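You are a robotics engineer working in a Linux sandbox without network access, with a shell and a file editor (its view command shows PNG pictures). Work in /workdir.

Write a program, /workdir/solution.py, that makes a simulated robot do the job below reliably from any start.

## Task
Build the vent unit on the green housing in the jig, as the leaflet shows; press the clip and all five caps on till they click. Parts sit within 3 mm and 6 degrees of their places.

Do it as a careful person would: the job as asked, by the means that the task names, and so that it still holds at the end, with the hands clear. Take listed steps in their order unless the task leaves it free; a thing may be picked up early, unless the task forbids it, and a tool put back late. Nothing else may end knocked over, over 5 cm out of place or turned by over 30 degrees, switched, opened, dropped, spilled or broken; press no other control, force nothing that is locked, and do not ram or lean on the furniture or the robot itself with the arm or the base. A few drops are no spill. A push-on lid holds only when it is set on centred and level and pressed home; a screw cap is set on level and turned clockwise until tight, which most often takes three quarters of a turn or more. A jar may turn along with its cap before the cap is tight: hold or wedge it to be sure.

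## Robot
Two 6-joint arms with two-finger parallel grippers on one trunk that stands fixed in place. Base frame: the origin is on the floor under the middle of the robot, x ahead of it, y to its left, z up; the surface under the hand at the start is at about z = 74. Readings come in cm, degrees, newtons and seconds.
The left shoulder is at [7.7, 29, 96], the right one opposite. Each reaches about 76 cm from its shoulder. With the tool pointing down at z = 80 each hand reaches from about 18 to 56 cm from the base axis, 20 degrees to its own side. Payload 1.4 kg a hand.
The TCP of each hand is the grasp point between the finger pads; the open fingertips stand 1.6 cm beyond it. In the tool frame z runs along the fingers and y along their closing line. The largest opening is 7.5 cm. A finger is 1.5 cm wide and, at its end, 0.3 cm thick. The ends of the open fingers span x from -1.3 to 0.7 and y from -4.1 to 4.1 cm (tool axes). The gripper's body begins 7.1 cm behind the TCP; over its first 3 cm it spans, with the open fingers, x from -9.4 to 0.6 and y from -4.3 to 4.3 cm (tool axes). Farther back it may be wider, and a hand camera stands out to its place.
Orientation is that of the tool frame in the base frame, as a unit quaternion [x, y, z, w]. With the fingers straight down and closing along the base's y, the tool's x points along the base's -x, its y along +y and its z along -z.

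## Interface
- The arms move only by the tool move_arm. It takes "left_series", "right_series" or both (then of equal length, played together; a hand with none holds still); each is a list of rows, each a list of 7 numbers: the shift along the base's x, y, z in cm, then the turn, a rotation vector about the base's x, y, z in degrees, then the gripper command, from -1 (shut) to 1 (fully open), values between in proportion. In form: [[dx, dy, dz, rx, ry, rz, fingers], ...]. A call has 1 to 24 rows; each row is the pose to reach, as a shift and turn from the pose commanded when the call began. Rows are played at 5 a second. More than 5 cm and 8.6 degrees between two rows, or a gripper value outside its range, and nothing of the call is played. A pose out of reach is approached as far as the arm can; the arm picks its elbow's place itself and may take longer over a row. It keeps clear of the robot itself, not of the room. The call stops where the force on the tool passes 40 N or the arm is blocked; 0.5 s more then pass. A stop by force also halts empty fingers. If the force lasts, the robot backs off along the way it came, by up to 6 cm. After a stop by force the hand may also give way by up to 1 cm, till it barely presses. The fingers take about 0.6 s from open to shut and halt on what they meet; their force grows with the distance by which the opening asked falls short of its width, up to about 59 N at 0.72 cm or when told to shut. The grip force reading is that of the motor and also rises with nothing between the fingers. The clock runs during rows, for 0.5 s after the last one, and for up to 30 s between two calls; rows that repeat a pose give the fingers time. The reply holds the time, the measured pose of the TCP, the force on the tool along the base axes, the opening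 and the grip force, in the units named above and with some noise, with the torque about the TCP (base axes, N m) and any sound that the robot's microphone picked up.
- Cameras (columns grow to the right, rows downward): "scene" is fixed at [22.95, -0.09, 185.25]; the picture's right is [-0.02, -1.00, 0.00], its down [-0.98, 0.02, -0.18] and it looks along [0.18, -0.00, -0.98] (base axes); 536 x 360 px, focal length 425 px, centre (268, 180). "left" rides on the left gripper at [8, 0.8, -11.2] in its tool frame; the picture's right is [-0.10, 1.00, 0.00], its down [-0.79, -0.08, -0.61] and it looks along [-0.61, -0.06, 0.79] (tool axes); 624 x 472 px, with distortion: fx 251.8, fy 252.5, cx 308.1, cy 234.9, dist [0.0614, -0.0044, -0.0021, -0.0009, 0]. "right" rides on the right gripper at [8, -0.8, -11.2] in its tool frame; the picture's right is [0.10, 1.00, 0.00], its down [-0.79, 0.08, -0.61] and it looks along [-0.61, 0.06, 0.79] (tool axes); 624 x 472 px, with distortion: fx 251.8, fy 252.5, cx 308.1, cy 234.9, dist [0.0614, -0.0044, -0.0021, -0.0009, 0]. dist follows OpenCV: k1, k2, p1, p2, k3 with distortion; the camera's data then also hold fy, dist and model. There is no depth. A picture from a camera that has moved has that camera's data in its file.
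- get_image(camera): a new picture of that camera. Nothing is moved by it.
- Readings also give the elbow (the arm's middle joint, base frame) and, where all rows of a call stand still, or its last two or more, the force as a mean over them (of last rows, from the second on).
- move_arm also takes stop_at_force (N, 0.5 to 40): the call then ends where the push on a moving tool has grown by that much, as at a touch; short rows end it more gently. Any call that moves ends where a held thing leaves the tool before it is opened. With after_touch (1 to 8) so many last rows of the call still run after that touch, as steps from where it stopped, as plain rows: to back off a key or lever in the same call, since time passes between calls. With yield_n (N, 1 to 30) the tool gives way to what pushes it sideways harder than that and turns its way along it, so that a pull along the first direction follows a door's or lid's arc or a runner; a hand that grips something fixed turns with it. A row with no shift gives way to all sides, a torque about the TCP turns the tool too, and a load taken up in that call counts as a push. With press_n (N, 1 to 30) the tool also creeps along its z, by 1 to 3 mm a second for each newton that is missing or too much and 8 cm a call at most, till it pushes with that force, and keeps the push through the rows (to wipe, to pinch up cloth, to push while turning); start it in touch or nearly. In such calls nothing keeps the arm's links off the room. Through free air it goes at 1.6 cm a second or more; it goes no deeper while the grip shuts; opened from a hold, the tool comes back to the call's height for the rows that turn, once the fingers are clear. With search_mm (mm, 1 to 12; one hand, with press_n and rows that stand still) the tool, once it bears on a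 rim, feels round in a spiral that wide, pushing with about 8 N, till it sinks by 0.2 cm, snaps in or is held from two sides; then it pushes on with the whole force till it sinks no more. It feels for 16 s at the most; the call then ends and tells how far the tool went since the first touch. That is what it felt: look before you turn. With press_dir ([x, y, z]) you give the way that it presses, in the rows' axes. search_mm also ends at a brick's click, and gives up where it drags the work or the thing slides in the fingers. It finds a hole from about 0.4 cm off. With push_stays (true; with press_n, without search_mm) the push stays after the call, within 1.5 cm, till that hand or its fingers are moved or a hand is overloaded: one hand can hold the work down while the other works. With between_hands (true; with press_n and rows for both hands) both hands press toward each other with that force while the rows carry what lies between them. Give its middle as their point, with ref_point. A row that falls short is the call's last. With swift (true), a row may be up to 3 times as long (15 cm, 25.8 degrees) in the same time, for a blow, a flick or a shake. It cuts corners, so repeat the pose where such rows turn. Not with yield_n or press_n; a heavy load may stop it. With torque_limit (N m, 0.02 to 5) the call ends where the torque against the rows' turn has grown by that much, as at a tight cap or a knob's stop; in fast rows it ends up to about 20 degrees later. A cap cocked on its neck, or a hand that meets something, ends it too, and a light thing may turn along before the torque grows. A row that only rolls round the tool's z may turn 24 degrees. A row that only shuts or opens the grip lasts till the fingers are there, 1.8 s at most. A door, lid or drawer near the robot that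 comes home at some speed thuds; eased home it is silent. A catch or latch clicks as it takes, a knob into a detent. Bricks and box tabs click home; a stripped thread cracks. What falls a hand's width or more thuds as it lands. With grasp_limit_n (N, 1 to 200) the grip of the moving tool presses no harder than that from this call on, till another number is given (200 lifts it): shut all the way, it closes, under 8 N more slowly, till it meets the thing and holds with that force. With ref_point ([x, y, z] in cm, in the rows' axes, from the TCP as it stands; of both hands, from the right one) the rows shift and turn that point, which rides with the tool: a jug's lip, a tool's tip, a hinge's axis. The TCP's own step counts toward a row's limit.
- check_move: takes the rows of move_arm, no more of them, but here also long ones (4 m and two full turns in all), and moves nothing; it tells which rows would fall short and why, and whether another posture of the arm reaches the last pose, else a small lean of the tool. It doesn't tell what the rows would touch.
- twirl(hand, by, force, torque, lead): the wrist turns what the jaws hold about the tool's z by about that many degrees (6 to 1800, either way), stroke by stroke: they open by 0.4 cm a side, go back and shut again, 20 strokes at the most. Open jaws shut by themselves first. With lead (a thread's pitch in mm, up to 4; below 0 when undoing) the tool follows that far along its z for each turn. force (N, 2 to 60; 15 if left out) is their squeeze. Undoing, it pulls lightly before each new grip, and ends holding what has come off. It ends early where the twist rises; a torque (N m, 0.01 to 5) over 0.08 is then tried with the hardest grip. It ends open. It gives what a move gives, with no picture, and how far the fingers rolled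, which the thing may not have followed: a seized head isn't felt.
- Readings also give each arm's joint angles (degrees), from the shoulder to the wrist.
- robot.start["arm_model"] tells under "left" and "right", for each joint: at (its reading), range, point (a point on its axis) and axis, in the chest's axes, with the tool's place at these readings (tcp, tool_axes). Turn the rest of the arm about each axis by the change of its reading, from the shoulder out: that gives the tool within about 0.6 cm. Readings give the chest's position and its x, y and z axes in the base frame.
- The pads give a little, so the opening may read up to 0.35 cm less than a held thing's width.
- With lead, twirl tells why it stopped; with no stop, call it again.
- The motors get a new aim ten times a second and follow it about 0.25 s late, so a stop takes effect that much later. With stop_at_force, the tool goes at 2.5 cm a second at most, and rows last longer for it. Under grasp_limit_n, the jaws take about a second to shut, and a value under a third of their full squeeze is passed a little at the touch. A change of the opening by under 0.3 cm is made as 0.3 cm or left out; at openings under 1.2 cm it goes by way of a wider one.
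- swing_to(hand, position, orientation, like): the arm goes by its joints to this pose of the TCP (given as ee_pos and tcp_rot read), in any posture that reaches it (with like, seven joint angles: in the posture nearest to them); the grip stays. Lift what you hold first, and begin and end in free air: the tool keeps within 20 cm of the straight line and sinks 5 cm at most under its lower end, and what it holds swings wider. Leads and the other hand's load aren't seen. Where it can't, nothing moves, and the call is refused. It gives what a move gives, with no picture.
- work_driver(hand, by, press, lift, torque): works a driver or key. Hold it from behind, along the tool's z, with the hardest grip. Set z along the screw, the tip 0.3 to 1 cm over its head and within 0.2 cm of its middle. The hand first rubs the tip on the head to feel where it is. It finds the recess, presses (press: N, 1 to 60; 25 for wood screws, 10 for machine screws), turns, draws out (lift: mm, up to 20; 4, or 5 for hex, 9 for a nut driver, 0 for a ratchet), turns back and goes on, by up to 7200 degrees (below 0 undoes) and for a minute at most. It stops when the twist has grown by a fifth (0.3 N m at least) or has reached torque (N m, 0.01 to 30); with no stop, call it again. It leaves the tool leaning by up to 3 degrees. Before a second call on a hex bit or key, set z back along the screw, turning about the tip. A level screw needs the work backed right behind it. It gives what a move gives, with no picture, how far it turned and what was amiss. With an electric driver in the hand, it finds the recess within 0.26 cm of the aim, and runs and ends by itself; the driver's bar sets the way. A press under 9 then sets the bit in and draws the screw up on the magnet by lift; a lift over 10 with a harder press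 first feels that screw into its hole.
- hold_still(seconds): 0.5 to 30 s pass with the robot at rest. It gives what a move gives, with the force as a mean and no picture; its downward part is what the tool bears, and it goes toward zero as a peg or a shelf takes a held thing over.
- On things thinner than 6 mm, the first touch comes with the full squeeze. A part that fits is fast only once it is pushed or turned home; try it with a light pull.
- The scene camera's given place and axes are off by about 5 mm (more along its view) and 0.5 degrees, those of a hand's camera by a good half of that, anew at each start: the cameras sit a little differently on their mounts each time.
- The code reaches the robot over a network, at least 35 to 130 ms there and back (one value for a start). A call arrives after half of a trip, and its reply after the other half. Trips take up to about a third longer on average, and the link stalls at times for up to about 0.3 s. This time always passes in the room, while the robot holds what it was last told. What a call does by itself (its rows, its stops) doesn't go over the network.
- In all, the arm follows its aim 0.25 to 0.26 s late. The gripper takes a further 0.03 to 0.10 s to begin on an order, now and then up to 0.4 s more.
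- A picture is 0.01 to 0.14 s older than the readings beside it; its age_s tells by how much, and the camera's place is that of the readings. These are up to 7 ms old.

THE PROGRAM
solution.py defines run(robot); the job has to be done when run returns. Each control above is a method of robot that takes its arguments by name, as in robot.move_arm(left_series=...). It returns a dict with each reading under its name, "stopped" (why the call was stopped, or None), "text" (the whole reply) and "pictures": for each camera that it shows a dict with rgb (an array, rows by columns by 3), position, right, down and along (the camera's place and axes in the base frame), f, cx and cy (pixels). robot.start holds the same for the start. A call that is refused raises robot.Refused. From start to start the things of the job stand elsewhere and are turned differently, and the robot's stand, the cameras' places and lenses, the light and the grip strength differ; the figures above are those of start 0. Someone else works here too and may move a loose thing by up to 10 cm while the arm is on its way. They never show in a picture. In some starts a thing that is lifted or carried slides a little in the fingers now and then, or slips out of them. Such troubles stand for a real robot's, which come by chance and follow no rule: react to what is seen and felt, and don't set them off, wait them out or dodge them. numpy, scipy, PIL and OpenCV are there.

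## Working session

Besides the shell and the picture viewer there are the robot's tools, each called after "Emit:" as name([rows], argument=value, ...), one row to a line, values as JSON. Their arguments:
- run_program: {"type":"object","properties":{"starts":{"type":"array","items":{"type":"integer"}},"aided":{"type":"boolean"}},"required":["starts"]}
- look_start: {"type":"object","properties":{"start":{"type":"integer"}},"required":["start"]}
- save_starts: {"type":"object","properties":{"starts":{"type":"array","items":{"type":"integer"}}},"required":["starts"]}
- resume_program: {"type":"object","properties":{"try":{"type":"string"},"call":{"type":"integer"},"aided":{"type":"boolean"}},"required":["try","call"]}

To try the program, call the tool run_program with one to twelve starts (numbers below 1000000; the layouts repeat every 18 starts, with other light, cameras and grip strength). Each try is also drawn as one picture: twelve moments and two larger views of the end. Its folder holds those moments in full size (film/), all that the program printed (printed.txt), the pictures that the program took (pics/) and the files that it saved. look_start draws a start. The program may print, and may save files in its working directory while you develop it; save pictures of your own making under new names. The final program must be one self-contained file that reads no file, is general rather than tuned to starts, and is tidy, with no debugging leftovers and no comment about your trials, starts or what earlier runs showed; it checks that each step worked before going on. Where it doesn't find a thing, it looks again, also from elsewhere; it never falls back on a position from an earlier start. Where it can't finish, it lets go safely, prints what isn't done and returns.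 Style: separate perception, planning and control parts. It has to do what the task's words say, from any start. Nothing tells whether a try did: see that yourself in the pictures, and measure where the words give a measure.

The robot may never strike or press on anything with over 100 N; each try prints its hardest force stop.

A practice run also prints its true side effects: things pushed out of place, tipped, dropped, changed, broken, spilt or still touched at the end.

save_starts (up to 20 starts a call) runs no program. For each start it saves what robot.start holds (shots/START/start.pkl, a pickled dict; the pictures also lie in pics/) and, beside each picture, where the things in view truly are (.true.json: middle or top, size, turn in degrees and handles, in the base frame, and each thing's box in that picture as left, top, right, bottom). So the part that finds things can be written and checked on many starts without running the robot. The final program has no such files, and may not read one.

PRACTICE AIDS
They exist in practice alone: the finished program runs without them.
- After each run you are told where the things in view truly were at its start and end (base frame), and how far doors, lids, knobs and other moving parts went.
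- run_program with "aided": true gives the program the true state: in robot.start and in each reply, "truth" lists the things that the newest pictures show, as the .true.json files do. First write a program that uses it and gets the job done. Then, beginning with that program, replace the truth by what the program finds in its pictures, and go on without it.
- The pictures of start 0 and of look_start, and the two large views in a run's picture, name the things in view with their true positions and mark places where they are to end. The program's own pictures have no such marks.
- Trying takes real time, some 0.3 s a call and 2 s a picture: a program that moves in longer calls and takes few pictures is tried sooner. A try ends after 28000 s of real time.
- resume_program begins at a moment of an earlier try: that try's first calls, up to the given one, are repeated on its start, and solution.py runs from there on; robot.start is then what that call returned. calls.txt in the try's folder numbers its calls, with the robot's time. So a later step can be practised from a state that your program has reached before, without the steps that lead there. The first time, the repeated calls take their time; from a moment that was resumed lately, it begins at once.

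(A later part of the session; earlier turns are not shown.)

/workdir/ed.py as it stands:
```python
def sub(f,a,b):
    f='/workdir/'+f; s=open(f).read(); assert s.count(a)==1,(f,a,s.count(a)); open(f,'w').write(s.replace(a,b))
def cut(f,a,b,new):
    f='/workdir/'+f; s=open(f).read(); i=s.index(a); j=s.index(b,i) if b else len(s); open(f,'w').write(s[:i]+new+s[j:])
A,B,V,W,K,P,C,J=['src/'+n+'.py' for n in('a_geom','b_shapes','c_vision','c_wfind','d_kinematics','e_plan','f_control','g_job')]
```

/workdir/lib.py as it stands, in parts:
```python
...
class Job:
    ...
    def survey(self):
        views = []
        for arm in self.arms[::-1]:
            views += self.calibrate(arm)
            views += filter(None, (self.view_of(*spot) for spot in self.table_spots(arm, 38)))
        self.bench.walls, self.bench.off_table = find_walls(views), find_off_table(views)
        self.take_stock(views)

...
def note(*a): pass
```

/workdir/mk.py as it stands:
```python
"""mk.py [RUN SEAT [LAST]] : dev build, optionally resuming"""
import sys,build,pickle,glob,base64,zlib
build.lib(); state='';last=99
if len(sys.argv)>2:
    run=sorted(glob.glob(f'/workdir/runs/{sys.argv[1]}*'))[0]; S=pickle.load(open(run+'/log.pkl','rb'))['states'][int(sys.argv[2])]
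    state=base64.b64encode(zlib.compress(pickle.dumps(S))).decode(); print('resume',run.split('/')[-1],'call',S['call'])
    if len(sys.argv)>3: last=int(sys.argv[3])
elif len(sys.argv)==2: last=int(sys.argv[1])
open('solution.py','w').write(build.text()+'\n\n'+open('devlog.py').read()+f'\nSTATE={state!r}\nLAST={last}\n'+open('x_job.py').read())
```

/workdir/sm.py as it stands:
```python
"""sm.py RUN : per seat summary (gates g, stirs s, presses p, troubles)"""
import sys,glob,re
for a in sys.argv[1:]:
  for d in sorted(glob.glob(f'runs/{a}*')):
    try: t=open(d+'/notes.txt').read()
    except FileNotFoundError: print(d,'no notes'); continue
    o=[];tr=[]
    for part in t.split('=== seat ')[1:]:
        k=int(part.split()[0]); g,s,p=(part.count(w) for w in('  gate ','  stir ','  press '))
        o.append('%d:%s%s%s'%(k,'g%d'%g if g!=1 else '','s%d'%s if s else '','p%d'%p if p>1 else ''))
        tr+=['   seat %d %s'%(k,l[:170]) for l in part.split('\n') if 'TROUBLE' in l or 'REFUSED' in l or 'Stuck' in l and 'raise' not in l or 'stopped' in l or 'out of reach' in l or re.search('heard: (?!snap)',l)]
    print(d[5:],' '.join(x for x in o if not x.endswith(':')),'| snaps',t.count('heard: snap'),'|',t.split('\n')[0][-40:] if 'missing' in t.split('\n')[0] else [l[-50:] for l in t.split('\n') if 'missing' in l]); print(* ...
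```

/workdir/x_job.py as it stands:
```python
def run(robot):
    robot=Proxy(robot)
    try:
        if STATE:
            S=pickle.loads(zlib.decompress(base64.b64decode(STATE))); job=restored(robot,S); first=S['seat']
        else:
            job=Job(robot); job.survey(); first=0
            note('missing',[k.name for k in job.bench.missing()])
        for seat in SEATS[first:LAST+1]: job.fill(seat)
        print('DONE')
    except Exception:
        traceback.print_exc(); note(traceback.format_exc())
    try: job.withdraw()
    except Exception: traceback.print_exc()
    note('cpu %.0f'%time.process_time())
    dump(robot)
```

Emit:
run_program(starts=[201,203,205,206,208,210,211,212,213,215,218,220], aided=true)

```text
start 201: the program ran to its end; ended at 1307 s after 853 calls; force stops 0; side effects: none; picture: runs/041_start201/film.png
truly, at the start (base frame, cm): brass bush middle [45.0, -27.7, 75.2], turned 119.0 degrees; fan wheel middle [63.0, -20.9, 75.1], turned -170.0 degrees; pleated filter middle [60.8, 38.0, 76.9], turned 0.0 degrees; rubber damper middle [33.9, 2.9, 74.6], turned 21.0 degrees; pleated filter middle [60.8, 33.5, 76.9], turned 0.0 degrees; rubber damper middle [52.8, -12.5, 74.6], turned 91.0 degrees; pleated filter middle [60.8, 29.0, 76.9], turned 0.0 degrees; rubber damper middle [64.3, -4.3, 74.6], turned 17.0 degrees; pleated filter middle [60.8, 24.5, 76.9], turned 0.0 degrees; rubber damper middle [56.6, -44.7, 74.6], turned 40.0 degrees; slotted vent cover middle [43.2, 30.5, 75.0], turned 124.0 degrees; spindle clip middle [39.8, -41.8, 74.5], turned -35.0 degrees; corner cap middle [46.0, -10.8, 74.7], turned 41.0 degrees; corner cap middle [42.5, -16.7, 74.7], turned -93.0 degrees; corner cap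 middle [47.2, -23.8, 74.7], turned 117.0 degrees; dust cap middle [38.6, -25.2, 74.7], turned -157.0 degrees
truly, at the end (base frame, cm): fan wheel middle [51.9, 5.4, 76.6], turned -141.0 degrees; pleated filter middle [45.5, 5.3, 76.9], turned -90.0 degrees; rubber damper middle [57.5, 10.9, 78.2], turned 44.0 degrees; pleated filter middle [51.8, -1.0, 76.9], turned 0.0 degrees; rubber damper middle [57.4, -0.3, 78.2], turned 103.0 degrees; rubber damper middle [46.3, 10.9, 78.2], turned 104.0 degrees; pleated filter middle [51.9, 11.6, 76.9], turned 0.0 degrees; rubber damper middle [46.2, -0.2, 78.2], turned 109.0 degrees; slotted vent cover middle [51.9, 5.3, 79.8], turned 90.0 degrees; corner cap middle [57.5, 10.9, 79.8], turned 72.0 degrees; corner cap middle [46.3, 10.9, 79.8], turned -174.0 degrees; corner cap middle [46.2, -0.3, 79.8], turned -82.0 degrees; corner cap middle [57.4, -0.3, 79.8], turned 135.0 degrees; dust cap middle [51.9, 5.3, 80.6], turned -127.0 degrees
Beginning this step anew: the brass bush isn't where it was
DONE

start 203: the program ran to its end; ended at 1281 s after 838 calls; force stops 0; side effects: none; picture: runs/041_start203/film.png
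truly, at the start (base frame, cm): brass bush middle [47.4, -25.8, 75.2], turned -117.0 degrees; fan wheel middle [37.7, -2.3, 75.1], turned -4.0 degrees; pleated filter middle [60.8, 38.0, 76.9], turned 0.0 degrees; rubber damper middle [60.7, -17.9, 74.6], turned 73.0 degrees; pleated filter middle [60.8, 33.5, 76.9], turned 0.0 degrees; rubber damper middle [49.8, -32.8, 74.6], turned -122.0 degrees; pleated filter middle [60.8, 29.0, 76.9], turned 0.0 degrees; rubber damper middle [42.6, -14.8, 74.6], turned -42.0 degrees; pleated filter middle [60.8, 24.5, 76.9], turned 0.0 degrees; rubber damper middle [40.7, -32.4, 74.6], turned 75.0 degrees; slotted vent cover middle [45.0, 33.1, 75.0], turned 116.0 degrees; spindle clip middle [53.4, -9.6, 74.5], turned 60.0 degrees; corner cap middle [35.3, 11.6, 74.7], turned -107.0 degrees; corner cap middle [31.5, -28.3, 74.7], turned -126.0 degrees; corner cap middle [42.7, -22.6, 74.7], turned 119.0 degrees; corner cap middle [48.8, -12.4, 74.7], turned -168.0 degrees
truly, at the end (base frame, cm): fan wheel middle [51.9, 5.3, 76.6], turned 15.0 degrees; pleated filter middle [45.5, 5.3, 76.9], turned -90.0 degrees; rubber damper middle [46.3, 10.9, 78.2], turned -165.0 degrees; pleated filter middle [51.8, 11.7, 76.9], turned 0.0 degrees; rubber damper middle [57.5, -0.3, 78.2], turned -91.0 degrees; pleated filter middle [51.8, -1.1, 76.9], turned 0.0 degrees; rubber damper middle [46.3, -0.3, 78.2], turned 64.0 degrees; slotted vent cover middle [51.9, 5.3, 79.8], turned 90.0 degrees; corner cap middle [57.5, -0.3, 79.8], turned -87.0 degrees; corner cap middle [46.3, 10.9, 79.8], turned -46.0 degrees; corner cap middle [46.3, -0.3, 79.8], turned 138.0 degrees; corner cap middle [57.5, 10.9, 79.8], turned -159.0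 degrees; dust cap middle [51.9, 5.3, 80.6], turned -48.0 degrees
DONE

start 205: the program ran to its end; ended at 1342 s after 883 calls; force stops 0; side effects: none; picture: runs/041_start205/film.png
truly, at the start (base frame, cm): brass bush middle [43.0, -4.4, 75.2], turned -35.0 degrees; fan wheel middle [55.1, -11.0, 75.1], turned 16.0 degrees; pleated filter middle [60.8, 43.0, 76.9], turned 0.0 degrees; rubber damper middle [35.1, 21.5, 74.6], turned 162.0 degrees; pleated filter middle [60.8, 38.5, 76.9], turned 0.0 degrees; rubber damper middle [49.9, -24.5, 74.6], turned 58.0 degrees; pleated filter middle [60.8, 34.0, 76.9], turned 0.0 degrees; rubber damper middle [65.8, -26.6, 74.6], turned 153.0 degrees; pleated filter middle [60.8, 29.5, 76.9], turned 0.0 degrees; rubber damper middle [38.3, 4.5, 74.6], turned 137.0 degrees; slotted vent cover middle [44.8, 41.7, 75.0], turned 129.0 degrees; spindle clip middle [54.1, -37.3, 74.5], turned -74.0 degrees; corner cap middle [43.8, -12.1, 74.7], turned 130.0 degrees; corner cap middle [46.2, -16.3, 74.7], turned 28.0 degrees; corner cap middle [41.6, -20.4, 74.7], turned -162.0 degrees; corner cap middle [35.5, -1.8, 74.7], turned -29.0 degrees
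truly, at the end (base frame, cm): fan wheel middle [51.9, 10.4, 76.6], turned 35.0 degrees; pleated filter middle [45.5, 10.3, 76.9], turned -90.0 degrees; rubber damper middle [46.3, 4.7, 78.2], turned 98.0 degrees; pleated filter middle [51.9, 4.0, 76.9], turned 0.0 degrees; rubber damper middle [57.4, 4.7, 78.2], turned 177.0 degrees; slotted vent cover middle [51.9, 10.3, 79.8], turned 90.0 degrees; corner cap middle [57.4, 15.9, 79.8], turned 170.0 degrees; corner cap middle [46.2, 15.9, 79.8], turned 99.0 degrees; corner cap middle [46.3, 4.7, 79.8], turned -142.0 degrees; corner cap middle [57.5, 4.7, 79.8], turned -10.0 degrees; dust cap middle [51.9, 10.3, 80.6], turned 120.0 degrees; vent housing middle [51.8, 10.3, 77.4], turned -90.0 degrees
DONE

start 206: the program ran to its end; ended at 1312 s after 869 calls; force stops 0; side effects: none; picture: runs/041_start206/film.png
truly, at the start (base frame, cm): brass bush middle [38.3, 16.2, 75.2], turned -18.0 degrees; fan wheel middle [57.1, -9.7, 75.1], turned -148.0 degrees; pleated filter middle [60.8, 43.0, 76.9], turned 0.0 degrees; rubber damper middle [51.3, -36.0, 74.6], turned -80.0 degrees; pleated filter middle [60.8, 38.5, 76.9], turned 0.0 degrees; rubber damper middle [36.9, -0.1, 74.6], turned -153.0 degrees; pleated filter middle [60.8, 34.0, 76.9], turned 0.0 degrees; rubber damper middle [38.9, -9.0, 74.6], turned -109.0 degrees; pleated filter middle [60.8, 29.5, 76.9], turned 0.0 degrees; slotted vent cover middle [45.1, 31.6, 75.0], turned 139.0 degrees; spindle clip middle [61.1, 23.5, 74.5], turned -48.0 degrees; corner cap middle [45.4, -9.0, 74.7], turned -92.0 degrees; corner cap middle [62.0, -26.6, 74.7], turned 43.0 degrees; corner cap middle [39.1, -4.3, 74.7],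 turned 59.0 degrees; corner cap middle [37.2, 7.1, 74.7], turned 29.0 degrees; dust cap middle [70.9, -19.1, 74.7], turned -122.0 degrees
truly, at the end (base frame, cm): fan wheel middle [51.8, 10.4, 76.6], turned -127.0 degrees; pleated filter middle [45.4, 10.3, 76.9], turned -90.0 degrees; rubber damper middle [57.3, 4.7, 78.2], turned -105.0 degrees; pleated filter middle [51.8, 3.9, 76.9], turned 0.0 degrees; slotted vent cover middle [51.7, 10.3, 79.8], turned 90.0 degrees; corner cap middle [46.1, 4.7, 79.8], turned -82.0 degrees; corner cap middle [46.1, 15.9, 79.8], turned 135.0 degrees; corner cap middle [57.3, 15.9, 79.8], turned 89.0 degrees; corner cap middle [57.3, 4.7, 79.8], turned 50.0 degrees; dust cap middle [51.7, 10.3, 80.6], turned -53.0 degrees; vent housing middle [51.7, 10.3, 77.4], turned -90.0 degrees
DONE

start 208: the program ran to its end; ended at 1389 s after 903 calls; force stops 0; side effects: none; picture: runs/041_start208/film.png
truly, at the start (base frame, cm): brass bush middle [39.2, 19.0, 75.2], turned -118.0 degrees; fan wheel middle [64.1, -8.5, 75.1], turned -142.0 degrees; pleated filter middle [60.8, 43.0, 76.9], turned 0.0 degrees; rubber damper middle [37.5, 6.0, 74.6], turned 7.0 degrees; pleated filter middle [60.8, 38.5, 76.9], turned 0.0 degrees; rubber damper middle [44.8, -22.3, 74.6], turned -135.0 degrees; pleated filter middle [60.8, 34.0, 76.9], turned 0.0 degrees; rubber damper middle [35.3, -8.4, 74.6], turned -59.0 degrees; pleated filter middle [60.8, 29.5, 76.9], turned 0.0 degrees; rubber damper middle [57.1, -34.5, 74.6], turned 167.0 degrees; slotted vent cover middle [42.4, 34.4, 75.0], turned -72.0 degrees; spindle clip middle [46.9, -3.6, 74.5], turned -129.0 degrees; corner cap middle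 [46.8, -15.5, 74.7], turned -169.0 degrees; corner cap middle [37.5, -28.6, 74.7], turned -42.0 degrees; corner cap middle [52.4, -10.8, 74.7], turned 47.0 degrees; corner cap middle [63.1, -21.4, 74.7], turned 3.0 degrees
truly, at the end (base frame, cm): fan wheel middle [51.8, 10.4, 76.6], turned -122.0 degrees; pleated filter middle [45.4, 10.4, 76.9], turned -90.0 degrees; rubber damper middle [57.4, 4.7, 78.2], turned 36.0 degrees; pleated filter middle [51.8, 16.7, 76.9], turned 0.0 degrees; rubber damper middle [46.2, 4.8, 78.2], turned -94.0 degrees; pleated filter middle [51.8, 4.0, 76.9], turned 180.0 degrees; rubber damper middle [57.4, 15.9, 78.2], turned -37.0 degrees; rubber damper middle [46.2, 15.9, 78.2], turned -56.0 degrees; slotted vent cover middle [51.7, 10.4, 79.8], turned -90.0 degrees; corner cap middle [57.4, 4.7, 79.8], turned -159.0 degrees; corner cap middle [46.2, 4.7, 79.8], turned -2.0 degrees; corner cap middle [57.4, 15.9, 79.8], turned 112.0 degrees; corner cap middle [46.2, 15.9, 79.8], turned 72.0 degrees; dust cap middle [51.7, 10.4, 80.6], turned -95.0 degrees; vent housing middle [51.8, 10.3, 77.4], turned -90.0 degrees
Beginning this step anew: the filter has slipped out of the fingers
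DONE

start 210: the program ran to its end; ended at 1228 s after 829 calls; force stops 0; side effects: none; picture: runs/041_start210/film.png
truly, at the start (base frame, cm): brass bush middle [36.6, -11.8, 75.2], turned 109.0 degrees; fan wheel middle [57.6, -21.4, 75.1], turned 63.0 degrees; pleated filter middle [60.8, 33.0, 76.9], turned 0.0 degrees; rubber damper middle [35.6, -3.3, 74.6], turned 33.0 degrees; pleated filter middle [60.8, 28.5, 76.9], turned 0.0 degrees; rubber damper middle [47.4, -17.2, 74.6], turned 106.0 degrees; pleated filter middle [60.8, 24.0, 76.9], turned 0.0 degrees; rubber damper middle [48.2, -48.3, 74.6], turned 57.0 degrees; pleated filter middle [60.8, 19.5, 76.9], turned 0.0 degrees; rubber damper middle [47.7, -29.7, 74.6], turned 100.0 degrees; slotted vent cover middle [44.5, 21.0, 75.0], turned -154.0 degrees; spindle clip middle [65.1, 11.4, 74.5], turned 82.0 degrees; corner cap middle [34.3, -29.3, 74.7], turned -145.0 degrees; corner cap middle [40.0, 3.3, 74.7], turned -74.0 degrees; corner cap middle [58.6, -33.5, 74.7], turned -48.0 degrees; corner cap middle [41.5, -22.8, 74.7], turned -97.0 degrees
truly, at the end (base frame, cm): fan wheel middle [51.9, 0.3, 76.6], turned 79.0 degrees; pleated filter middle [51.9, -6.1, 76.9], turned 0.0 degrees; rubber damper middle [57.4, 5.9, 78.2], turned 54.0 degrees; rubber damper middle [46.3, -5.3, 78.2], turned 66.0 degrees; pleated filter middle [51.9, 6.6, 76.9], turned 0.0 degrees; pleated filter middle [45.5, 0.3, 76.9], turned -90.0 degrees; slotted vent cover middle [51.8, 0.2, 79.8], turned -180.0 degrees; spindle clip middle [51.9, 0.3, 78.2], turned 33.0 degrees; corner cap middle [46.3, -5.3, 79.8], turned -115.0 degrees; corner cap middle [57.5, 5.9,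 79.8], turned -94.0 degrees; corner cap middle [46.3, 5.9, 79.8], turned 2.0 degrees; corner cap middle [57.5, -5.3, 79.8], turned -77.0 degrees; dust cap middle [51.8, 0.2, 80.6], turned -69.0 degrees
Beginning this step anew: the fan wheel isn't where it was
DONE

start 211: the program ran to its end; ended at 1176 s after 771 calls; force stops 0; side effects: none; picture: runs/041_start211/film.png
truly, at the start (base frame, cm): brass bush middle [35.6, -44.9, 75.2], turned 8.0 degrees; fan wheel middle [64.2, -22.5, 75.1], turned -137.0 degrees; pleated filter middle [60.8, 33.0, 76.9], turned 0.0 degrees; rubber damper middle [44.9, -42.9, 74.6], turned -152.0 degrees; pleated filter middle [60.8, 28.5, 76.9], turned 0.0 degrees; rubber damper middle [43.9, -19.0, 74.6], turned -175.0 degrees; pleated filter middle [60.8, 24.0, 76.9], turned 0.0 degrees; rubber damper middle [52.8, -27.6, 74.6], turned 144.0 degrees; pleated filter middle [60.8, 19.5, 76.9], turned 0.0 degrees; rubber damper middle [46.4, -14.3, 74.6], turned 140.0 degrees; slotted vent cover middle [44.4, 24.3, 75.0], turned -149.0 degrees; spindle clip middle [59.9, 13.1, 74.5], turned -3.0 degrees; corner cap middle [37.8, -10.6, 74.7], turned -14.0 degrees; corner cap middle [42.0, -29.5, 74.7], turned -155.0 degrees; corner cap middle [36.3, 4.1, 74.7], turned -76.0 degrees; corner cap middle [40.7, -23.9, 74.7], turned 61.0 degrees
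truly, at the end (base frame, cm): fan wheel middle [51.9, 0.3, 76.6], turned -116.0 degrees; pleated filter middle [51.9, -6.1, 76.9], turned 0.0 degrees; rubber damper middle [46.3, -5.3, 78.2], turned 156.0 degrees; pleated filter middle [51.9, 6.6, 76.9], turned 0.0 degrees; rubber damper middle [46.2, 5.9, 78.2], turned 172.0 degrees; pleated filter middle [45.5, 0.3, 76.9], turned -90.0 degrees; slotted vent cover middle [51.9, 0.3, 79.8], turned 180.0 degrees; corner cap middle [46.3, 5.9, 79.8], turned 16.0 degrees; corner cap middle [57.5, -5.3, 79.8], turned -137.0 degrees; corner cap middle [57.5, 5.9, 79.8], turned -54.0 degrees; corner cap middle [46.3, -5.3, 79.8], turned 79.0 degrees; dust cap middle [51.9, 0.3, 80.6], turned 26.0 degrees
DONE

start 212: the program ran to its end; ended at 1189 s after 782 calls; force stops 0; side effects: none; picture: runs/041_start212/film.png
truly, at the start (base frame, cm): brass bush middle [43.8, -29.9, 75.2], turned -56.0 degrees; fan wheel middle [49.0, -2.5, 75.1], turned -88.0 degrees; pleated filter middle [50.8, 48.0, 76.9], turned 0.0 degrees; rubber damper middle [26.9, -5.2, 74.6], turned 178.0 degrees; pleated filter middle [50.8, 43.5, 76.9], turned 0.0 degrees; rubber damper middle [32.1, -0.3, 74.6], turned -100.0 degrees; pleated filter middle [50.8, 39.0, 76.9], turned 0.0 degrees; rubber damper middle [37.4, -21.0, 74.6], turned 13.0 degrees; pleated filter middle [50.8, 34.5, 76.9], turned 0.0 degrees; rubber damper middle [37.6, -26.4, 74.6], turned 82.0 degrees; slotted vent cover middle [35.3, 36.6, 75.0], turned 153.0 degrees; spindle clip middle [27.9, -29.5, 74.5], turned -123.0 degrees; corner cap middle [24.4, 10.0, 74.7], turned 2.0 degrees; corner cap middle [28.7, -17.3, 74.7],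 turned 125.0 degrees; corner cap middle [32.4, -7.2, 74.7], turned -154.0 degrees; corner cap middle [48.9, -19.6, 74.7], turned 65.0 degrees
truly, at the end (base frame, cm): fan wheel middle [41.8, 15.3, 76.6], turned -78.0 degrees; pleated filter middle [35.5, 15.3, 76.9], turned -90.0 degrees; slotted vent cover middle [41.8, 15.3, 79.8], turned 90.0 degrees; corner cap middle [36.2, 20.9, 79.8], turned 52.0 degrees; corner cap middle [47.4, 20.9, 79.8], turned 175.0 degrees; corner cap middle [47.4, 9.7, 79.8], turned -123.0 degrees; corner cap middle [36.2, 9.7, 79.8], turned 105.0 degrees; dust cap middle [41.8, 15.3, 80.6], turned -160.0 degrees; vent housing middle [41.8, 15.3, 77.4], turned -90.0 degrees
DONE

start 213: the program did not end by itself; ended at 66 s after 36 calls; force stops 0; side effects: none; picture: runs/041_start213/film.png
truly, at the start (base frame, cm): brass bush middle [31.3, 17.1, 75.2], turned 3.0 degrees; fan wheel middle [33.8, -5.1, 75.1], turned 83.0 degrees; pleated filter middle [55.8, 48.0, 76.9], turned 0.0 degrees; rubber damper middle [34.0, 23.1, 74.6], turned 146.0 degrees; pleated filter middle [55.8, 43.5, 76.9], turned 0.0 degrees; rubber damper middle [61.5, 4.7, 74.6], turned -94.0 degrees; pleated filter middle [55.8, 39.0, 76.9], turned 0.0 degrees; rubber damper middle [65.9, -9.9, 74.6], turned -38.0 degrees; pleated filter middle [55.8, 34.5, 76.9], turned 0.0 degrees; rubber damper middle [49.1, -13.6, 74.6], turned 54.0 degrees; slotted vent cover middle [39.4, 43.2, 75.0], turned -163.0 degrees; spindle clip middle [57.7, -6.2, 74.5], turned 165.0 degrees; corner cap middle [33.1, -33.9, 74.7], turned 101.0 degrees; corner cap middle [36.6, -24.1, 74.7], turned 19.0 degrees; corner cap middle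 [34.0, 8.1, 74.7], turned 94.0 degrees; corner cap middle [39.9, -17.8, 74.7], turned -75.0 degrees
truly, at the end (base frame, cm): brass bush middle [31.3, 17.1, 75.2], turned 3.0 degrees; fan wheel middle [33.8, -5.1, 75.1], turned 83.0 degrees; pleated filter middle [55.8, 48.0, 76.9], turned 0.0 degrees; rubber damper middle [34.0, 23.1, 74.6], turned 146.0 degrees; pleated filter middle [55.8, 43.5, 76.9], turned 0.0 degrees; rubber damper middle [61.5, 4.7, 74.6], turned -94.0 degrees; pleated filter middle [55.8, 39.0, 76.9], turned 0.0 degrees; rubber damper middle [65.9, -9.9, 74.6], turned -38.0 degrees; pleated filter middle [55.8, 34.5, 76.9], turned 0.0 degrees; rubber damper middle [49.1, -13.6, 74.6], turned 54.0 degrees; slotted vent cover middle [39.4, 43.2, 75.0], turned -163.0 degrees; spindle clip middle [57.7, -6.2, 74.5], turned 165.0 degrees; corner cap middle [33.1, -33.9, 74.7], turned 101.0 degrees; corner cap middle [36.6, -24.1, 74.7], turned 19.0 degrees; corner cap middle [34.0, 8.1, 74.7], turned 94.0 degrees; corner cap middle [39.9, -17.8, 74.7], turned -75.0 degrees

start 215: the program ran to its end; ended at 1385 s after 906 calls; force stops 0; side effects: none; picture: runs/041_start215/film.png
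truly, at the start (base frame, cm): brass bush middle [55.9, -18.6, 75.2], turned -113.0 degrees; fan wheel middle [47.5, -19.0, 75.1], turned 176.0 degrees; pleated filter middle [60.8, 48.0, 76.9], turned 0.0 degrees; rubber damper middle [38.4, -6.7, 74.6], turned -77.0 degrees; pleated filter middle [60.8, 43.5, 76.9], turned 0.0 degrees; rubber damper middle [36.3, 7.4, 74.6], turned -143.0 degrees; pleated filter middle [60.8, 39.0, 76.9], turned 0.0 degrees; rubber damper middle [39.6, -21.7, 74.6], turned 146.0 degrees; pleated filter middle [60.8, 34.5, 76.9], turned 0.0 degrees; rubber damper middle [58.8, -11.2, 74.6], turned 157.0 degrees; slotted vent cover middle [44.0, 38.5, 75.0], turned 137.0 degrees; spindle clip middle [35.6, -33.9, 74.5], turned 166.0 degrees; corner cap middle [66.7, -5.5, 74.7], turned -131.0 degrees; corner cap middle [35.8, 3.5, 74.7], turned 26.0 degrees; corner cap middle [40.4, -31.2, 74.7], turned -4.0 degrees; corner cap middle [45.9, -30.3, 74.7], turned -43.0 degrees
truly, at the end (base frame, cm): fan wheel middle [51.9, 15.3, 76.6], turned -153.0 degrees; pleated filter middle [45.5, 15.3, 76.9], turned -90.0 degrees; pleated filter middle [51.8, 21.6, 76.9], turned 0.0 degrees; rubber damper middle [57.4, 9.7, 78.2], turned -81.0 degrees; pleated filter middle [51.9, 8.9, 76.9], turned 0.0 degrees; slotted vent cover middle [51.9, 15.2, 79.8], turned 90.0 degrees; corner cap middle [46.3, 20.9, 79.8], turned -81.0 degrees; corner cap middle [57.5, 9.7, 79.8], turned 46.0 degrees; corner cap middle [46.3, 9.7, 79.8], turned 36.0 degrees; corner cap middle [57.5, 20.9, 79.8], turned 36.0 degrees; dust cap middle [51.9, 15.2, 80.6], turned -8.0 degrees; vent housing middle [51.9, 15.3, 77.4], turned -90.0 degrees
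DONE

start 218: the program ran to its end; ended at 1284 s after 863 calls; force stops 0; side effects: none; picture: runs/041_start218/film.png
truly, at the start (base frame, cm): brass bush middle [35.5, 2.5, 75.2], turned 115.0 degrees; fan wheel middle [48.2, -4.7, 75.1], turned -178.0 degrees; pleated filter middle [50.8, 48.0, 76.9], turned 0.0 degrees; rubber damper middle [40.8, -17.5, 74.6], turned 46.0 degrees; pleated filter middle [50.8, 43.5, 76.9], turned 0.0 degrees; rubber damper middle [26.3, -15.0, 74.6], turned -62.0 degrees; pleated filter middle [50.8, 39.0, 76.9], turned 0.0 degrees; rubber damper middle [39.2, -27.7, 74.6], turned -15.0 degrees; pleated filter middle [50.8, 34.5, 76.9], turned 0.0 degrees; rubber damper middle [29.3, -3.1, 74.6], turned -69.0 degrees; slotted vent cover middle [34.4, 43.1, 75.0], turned -40.0 degrees; spindle clip middle [57.5, 15.6, 74.5], turned 48.0 degrees; corner cap middle [48.4, -28.2, 74.7], turned 64.0 degrees; corner cap middle [29.2, 2.4, 74.7], turned -79.0 degrees; corner cap middle [53.5, -21.3, 74.7], turned 142.0 degrees; dust cap middle [35.2, -12.4, 74.7], turned 28.0 degrees
truly, at the end (base frame, cm): fan wheel middle [41.8, 15.3, 76.6], turned -168.0 degrees; pleated filter middle [35.4, 15.2, 76.9], turned -90.0 degrees; slotted vent cover middle [41.7, 15.2, 79.8], turned -90.0 degrees; corner cap middle [36.2, 20.9, 79.8], turned -82.0 degrees; corner cap middle [47.4, 20.9, 79.8], turned -167.0 degrees; corner cap middle [47.4, 9.7, 79.8], turned -50.0 degrees; corner cap middle [36.2, 9.7, 79.8], turned -168.0 degrees; dust cap middle [41.7, 15.2, 80.6], turned 68.0 degrees; vent housing middle [41.8, 15.3, 77.4], turned -90.0 degrees
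Beginning this step anew: the rubber damper isn't where it was
DONE

start 220: the program ran to its end; ended at 1386 s after 887 calls; force stops 0; side effects: none; picture: runs/041_start220/film.png
truly, at the start (base frame, cm): brass bush middle [36.7, -10.5, 75.2], turned 8.0 degrees; fan wheel middle [63.3, -25.2, 75.1], turned -90.0 degrees; pleated filter middle [65.8, 33.0, 76.9], turned 0.0 degrees; rubber damper middle [52.3, -17.7, 74.6], turned 7.0 degrees; pleated filter middle [65.8, 28.5, 76.9], turned 0.0 degrees; rubber damper middle [54.9, -13.1, 74.6], turned -23.0 degrees; pleated filter middle [65.8, 24.0, 76.9], turned 0.0 degrees; rubber damper middle [48.6, -29.4, 74.6], turned 166.0 degrees; pleated filter middle [65.8, 19.5, 76.9], turned 0.0 degrees; rubber damper middle [40.6, -17.0, 74.6], turned 62.0 degrees; slotted vent cover middle [47.5, 38.2, 75.0], turned 94.0 degrees; spindle clip middle [41.9, -4.0, 74.5], turned 26.0 degrees; corner cap middle [42.0, -29.4, 74.7], turned 80.0 degrees; corner cap middle [73.0, -19.6, 74.7], turned 175.0 degrees; corner cap middle [50.9, -13.8, 74.7], turned 81.0 degrees; corner cap middle [51.6, -36.7, 74.7], turned 122.0 degrees
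truly, at the end (base frame, cm): fan wheel middle [56.9, 0.3, 76.6], turned -61.0 degrees; pleated filter middle [56.9, -6.1, 76.9], turned 0.0 degrees; rubber damper middle [51.2, -5.3, 78.2], turned -31.0 degrees; rubber damper middle [51.3, 5.9, 78.2], turned 16.0 degrees; pleated filter middle [56.9, 6.7, 76.9], turned 0.0 degrees; pleated filter middle [50.4, 0.3, 76.9], turned -90.0 degrees; slotted vent cover middle [56.8, 0.3, 79.8], turned 90.0 degrees; corner cap middle [51.2, -5.3, 79.8], turned 109.0 degrees; corner cap middle [51.3, 5.9, 79.8], turned -125.0 degrees; corner cap middle [62.5, 5.9, 79.8], turned 79.0 degrees; corner cap middle [62.4, -5.3, 79.8], turned 163.0 degrees; dust cap middle [56.8, 0.3, 80.6], turned 48.0 degrees
DONE
```

```bash
cd /workdir; ls -la runs/041_start213 runs/041_start213/pics | head -50; cat runs/041_start213/printed.txt; tail -12 runs/041_start213/calls.txt; python3 sm.py 041; grep -h cpu runs/041*/notes.txt
```

```text
runs/041_start213:
total 1472
drwxr-xr-x   4 agent agent    4096 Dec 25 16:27 .
drwxr-xr-x 100 agent agent    4096 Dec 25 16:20 ..
-rw-r--r--   1 agent agent     686 Jan  1  1970 calls.txt
drwxr-xr-x   2 agent agent    4096 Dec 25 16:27 film
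-rw-r--r--   1 agent agent 1362909 Jan  1  1970 film.png
drwxr-xr-x   2 agent agent    4096 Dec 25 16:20 pics
-rw-r--r--   1 agent agent       0 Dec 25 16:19 printed.txt
-rw-r--r--   1 agent agent  122333 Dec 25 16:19 solution.py

runs/041_start213/pics:
total 6604
drwxr-xr-x 2 agent agent   4096 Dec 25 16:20 .
drwxr-xr-x 4 agent agent   4096 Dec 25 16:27 ..
-rw-r--r-- 1 agent agent    274 Jan  1  1970 000_left.json
-rw-r--r-- 1 agent agent 324510 Jan  1  1970 000_left.png
-rw-r--r-- 1 agent agent    274 Jan  1  1970 000_right.json
-rw-r--r-- 1 agent agent 362997 Jan  1  1970 000_right.png
-rw-r--r-- 1 agent agent    195 Jan  1  1970 000_scene.json
-rw-r--r-- 1 agent agent 258726 Jan  1  1970 000_scene.png
-rw-r--r-- 1 agent agent    276 Jan  1  1970 006_right.json
-rw-r--r-- 1 agent agent 383275 Jan  1  1970 006_right.png
-rw-r--r-- 1 agent agent    273 Jan  1  1970 009_right.json
-rw-r--r-- 1 agent agent 403358 Jan  1  1970 009_right.png
-rw-r--r-- 1 agent agent    273 Jan  1  1970 011_right.json
-rw-r--r-- 1 agent agent 373792 Jan  1  1970 011_right.png
-rw-r--r-- 1 agent agent    273 Jan  1  1970 014_right.json
-rw-r--r-- 1 agent agent 399686 Jan  1  1970 014_right.png
-rw-r--r-- 1 agent agent    277 Jan  1  1970 016_right.json
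-rw-r--r-- 1 agent agent 360698 Jan  1  1970 016_right.png
-rw-r--r-- 1 agent agent    278 Jan  1  1970 019_right.json
-rw-r--r-- 1 agent agent 333360 Jan  1  1970 019_right.png
-rw-r--r-- 1 agent agent    274 Jan  1  1970 021_right.json
-rw-r--r-- 1 agent agent 339170 Jan  1  1970 021_right.png
-rw-r--r-- 1 agent agent    276 Jan  1  1970 024_right.json
-rw-r--r-- 1 agent agent 355683 Jan  1  1970 024_right.png
-rw-r--r-- 1 agent agent    275 Jan  1  1970 028_left.json
-rw-r--r-- 1 agent agent 351826 Jan  1  1970 028_left.png
-rw-r--r-- 1 agent agent    274 Jan  1  1970 030_left.json
-rw-r--r-- 1 agent agent 334632 Jan  1  1970 030_left.png
-rw-r--r-- 1 agent agent    277 Jan  1  1970 033_left.json
-rw-r--r-- 1 agent agent 341805 Jan  1  1970 033_left.png
-rw-r--r-- 1 agent agent    276 Jan  1  1970 035_left.json
-rw-r--r-- 1 agent agent 346037 Jan  1  1970 035_left.png
-rw-r--r-- 1 agent agent    274 Jan  1  1970 038_left.json
-rw-r--r-- 1 agent agent 344250 Jan  1  1970 038_left.png
-rw-r--r-- 1 agent agent    275 Jan  1  1970 040_left.json
-rw-r--r-- 1 agent agent 330821 Jan  1  1970 040_left.png
-rw-r--r-- 1 agent agent    277 Jan  1  1970 043_left.json
25 48.7 s move_arm
26 48.8 s get_image
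27 52.6 s move_arm
28 52.7 s get_image
29 55.4 s move_arm
30 55.5 s get_image
31 58.4 s move_arm
32 58.6 s get_image
33 61.1 s move_arm
34 61.2 s get_image
35 65.3 s move_arm
36 65.5 s get_image
041_start201 1:s1 3:s1 4:s1 5:s1 6:s1 9:s1 12:s1 14:s1 15:s1 | snaps 6 | [c36 p16 t63] missing []
   seat 0 [c39 p17 t71]   TROUBLE the brass bush isn't where it was
041_start203 3:s1 4:s1 5:s1 6:s1 8:s1 9:s1 10:s1 11:s1 12:s1 13:s1 | snaps 6 | [c36 p16 t64] missing []
041_start205 3:s1 4:s1 5:s1 6:s1 7:s1 8:s1 9:s1 12:s1 | snaps 6 | [c36 p16 t63] missing []
041_start206 3:s1 4:s1 5:s1 6:s1 7:s1 8:s1 10:s1 12:s1 16:s1 | snaps 6 | [c36 p16 t62] missing []
041_start208 3:s1 4:s1 5:s1 6:s1 7:s1 15:s1 16:s1 | snaps 6 | [c37 p16 t63] missing []
   seat 4 [c213 p40 t331]     reply move_arm stopped in row 11 (left hand): the held thing left the tool; the commanded pose is now the measured one
   seat 4 [c215 p40 t334]   TROUBLE the filter has slipped out of the fingers
041_start210 3:s1 4:s1 5:s1 6:s1 7:s2 9:s1 10:s1 11:s1 | snaps 6 | [c36 p16 t60] missing []
   seat 1 [c86 p22 t132]   TROUBLE the fan wheel isn't where it was
041_start211 3:s1 4:s1 5:s1 6:s1 8:s1 9:s1 10:s1 11:s1 13:s1 | snaps 6 | [c36 p16 t62] missing []
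041_start212 3:s1 4:s1 5:s1 6:s1 7:s1 | snaps 6 | [c37 p16 t66] missing []
runs/041_start213 no notes
041_start215 3:s1 4:s1 5:s1 6:s1 9:s1 10:s1 | snaps 6 | [c36 p16 t64] missing []
041_start218 3:s1 4:s1 5:s1 6:s1 9:s1 12:s1 16:s1 | snaps 6 | [c37 p16 t63] missing []
   seat 10 [c512 p82 t772]   TROUBLE the rubber damper isn't where it was
041_start220 3:s1 4:s2 5:s2 6:s1 10:s1 12:s1 13:s1 | snaps 6 | [c36 p16 t64] missing []
   seat 13 [c726 p100 t1138]     reply move_arm heard: snap | stopped in row 3 (left hand): the arm was blocked; the commanded pose is now the measured one
[c853 p122 t1307] cpu 103
[c838 p116 t1280] cpu 105
[c883 p119 t1342] cpu 104
[c869 p118 t1312] cpu 103
[c903 p125 t1389] cpu 113
[c829 p118 t1228] cpu 97
[c771 p111 t1176] cpu 93
[c782 p112 t1189] cpu 95
[c906 p120 t1385] cpu 101
[c863 p123 t1284] cpu 102
[c887 p114 t1386] cpu 107
```

```bash
cd /workdir && free -m; ulimit -a | grep -E "mem|cpu"; ls -la --time-style=full-iso runs/041*/film.png | awk '{print $7,$9}'; dmesg 2>/dev/null | tail -3; cat /sys/fs/cgroup/memory.max /sys/fs/cgroup/memory.events /sys/fs/cgroup/memory.peak 2>/dev/null
python3 - <<'EOF'
from ed import *
sub('x_job.py',"def run(robot):\n","import faulthandler,resource,sys\ndef run(robot):\n    try: faulthandler.enable(open('fault.txt','w'))\n    except Exception as e: print(e)\n")
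sub('x_job.py',"note('cpu %.0f'%time.process_time())","note('cpu %.0f'%time.process_time(),'rss MB',resource.getrusage(resource.RUSAGE_SELF).ru_maxrss//1024)")
sub('x_job.py',"job.survey(); first=0\n","job.survey(); first=0; note('rss MB',resource.getrusage(resource.RUSAGE_SELF).ru_maxrss//1024)\n")
EOF
python3 mk.py 0
```

```text
               total        used        free      shared  buff/cache   available
Mem:            3984         381        3342          13         500        3603
Swap:              0           0           0
max locked memory           (kbytes, -l) 8192
max memory size             (kbytes, -m) unlimited
cpu time                   (seconds, -t) unlimited
virtual memory              (kbytes, -v) unlimited
00:00:00.000000000 runs/041_start201/film.png
00:00:00.000000000 runs/041_start203/film.png
00:00:00.000000000 runs/041_start205/film.png
00:00:00.000000000 runs/041_start206/film.png
00:00:00.000000000 runs/041_start208/film.png
00:00:00.000000000 runs/041_start210/film.png
00:00:00.000000000 runs/041_start211/film.png
00:00:00.000000000 runs/041_start212/film.png
00:00:00.000000000 runs/041_start213/film.png
00:00:00.000000000 runs/041_start215/film.png
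00:00:00.000000000 runs/041_start218/film.png
00:00:00.000000000 runs/041_start220/film.png
```

Emit:
run_program(starts=[213], aided=true)

```text
start 213: the program ran to its end; ended at 136 s after 80 calls; force stops 0; side effects: none; picture: runs/042_start213/film.png
truly, at the start (base frame, cm): brass bush middle [31.3, 17.1, 75.2], turned 3.0 degrees; fan wheel middle [33.8, -5.1, 75.1], turned 83.0 degrees; pleated filter middle [55.8, 48.0, 76.9], turned 0.0 degrees; rubber damper middle [34.0, 23.1, 74.6], turned 146.0 degrees; pleated filter middle [55.8, 43.5, 76.9], turned 0.0 degrees; rubber damper middle [61.5, 4.7, 74.6], turned -94.0 degrees; pleated filter middle [55.8, 39.0, 76.9], turned 0.0 degrees; rubber damper middle [65.9, -9.9, 74.6], turned -38.0 degrees; pleated filter middle [55.8, 34.5, 76.9], turned 0.0 degrees; rubber damper middle [49.1, -13.6, 74.6], turned 54.0 degrees; slotted vent cover middle [39.4, 43.2, 75.0], turned -163.0 degrees; spindle clip middle [57.7, -6.2, 74.5], turned 165.0 degrees; corner cap middle [33.1, -33.9, 74.7], turned 101.0 degrees; corner cap middle [36.6, -24.1, 74.7], turned 19.0 degrees; corner cap middle [34.0, 8.1, 74.7], turned 94.0 degrees; corner cap middle [39.9, -17.8, 74.7], turned -75.0 degrees
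truly, at the end (base frame, cm): brass bush middle [46.8, 15.4, 76.4], turned 23.0 degrees; fan wheel middle [33.8, -5.1, 75.1], turned 83.0 degrees; pleated filter middle [55.8, 48.0, 76.9], turned 0.0 degrees; rubber damper middle [34.0, 23.1, 74.6], turned 146.0 degrees; pleated filter middle [55.8, 43.5, 76.9], turned 0.0 degrees; rubber damper middle [61.5, 4.7, 74.6], turned -94.0 degrees; pleated filter middle [55.8, 39.0, 76.9], turned 0.0 degrees; rubber damper middle [65.9, -9.9, 74.6], turned -38.0 degrees; pleated filter middle [55.8, 34.5, 76.9], turned 0.0 degrees; rubber damper middle [49.1, -13.6, 74.6], turned 54.0 degrees; slotted vent cover middle [39.4, 43.2, 75.0], turned -163.0 degrees; spindle clip middle [57.7, -6.2, 74.5], turned 165.0 degrees; corner cap middle [33.1, -33.9, 74.7], turned 101.0 degrees; corner cap middle [36.6, -24.1, 74.7], turned 19.0 degrees; corner cap middle [34.0, 8.1, 74.7], turned 94.0 degrees; corner cap middle [39.9, -17.8, 74.7], turned -75.0 degrees
DONE
```

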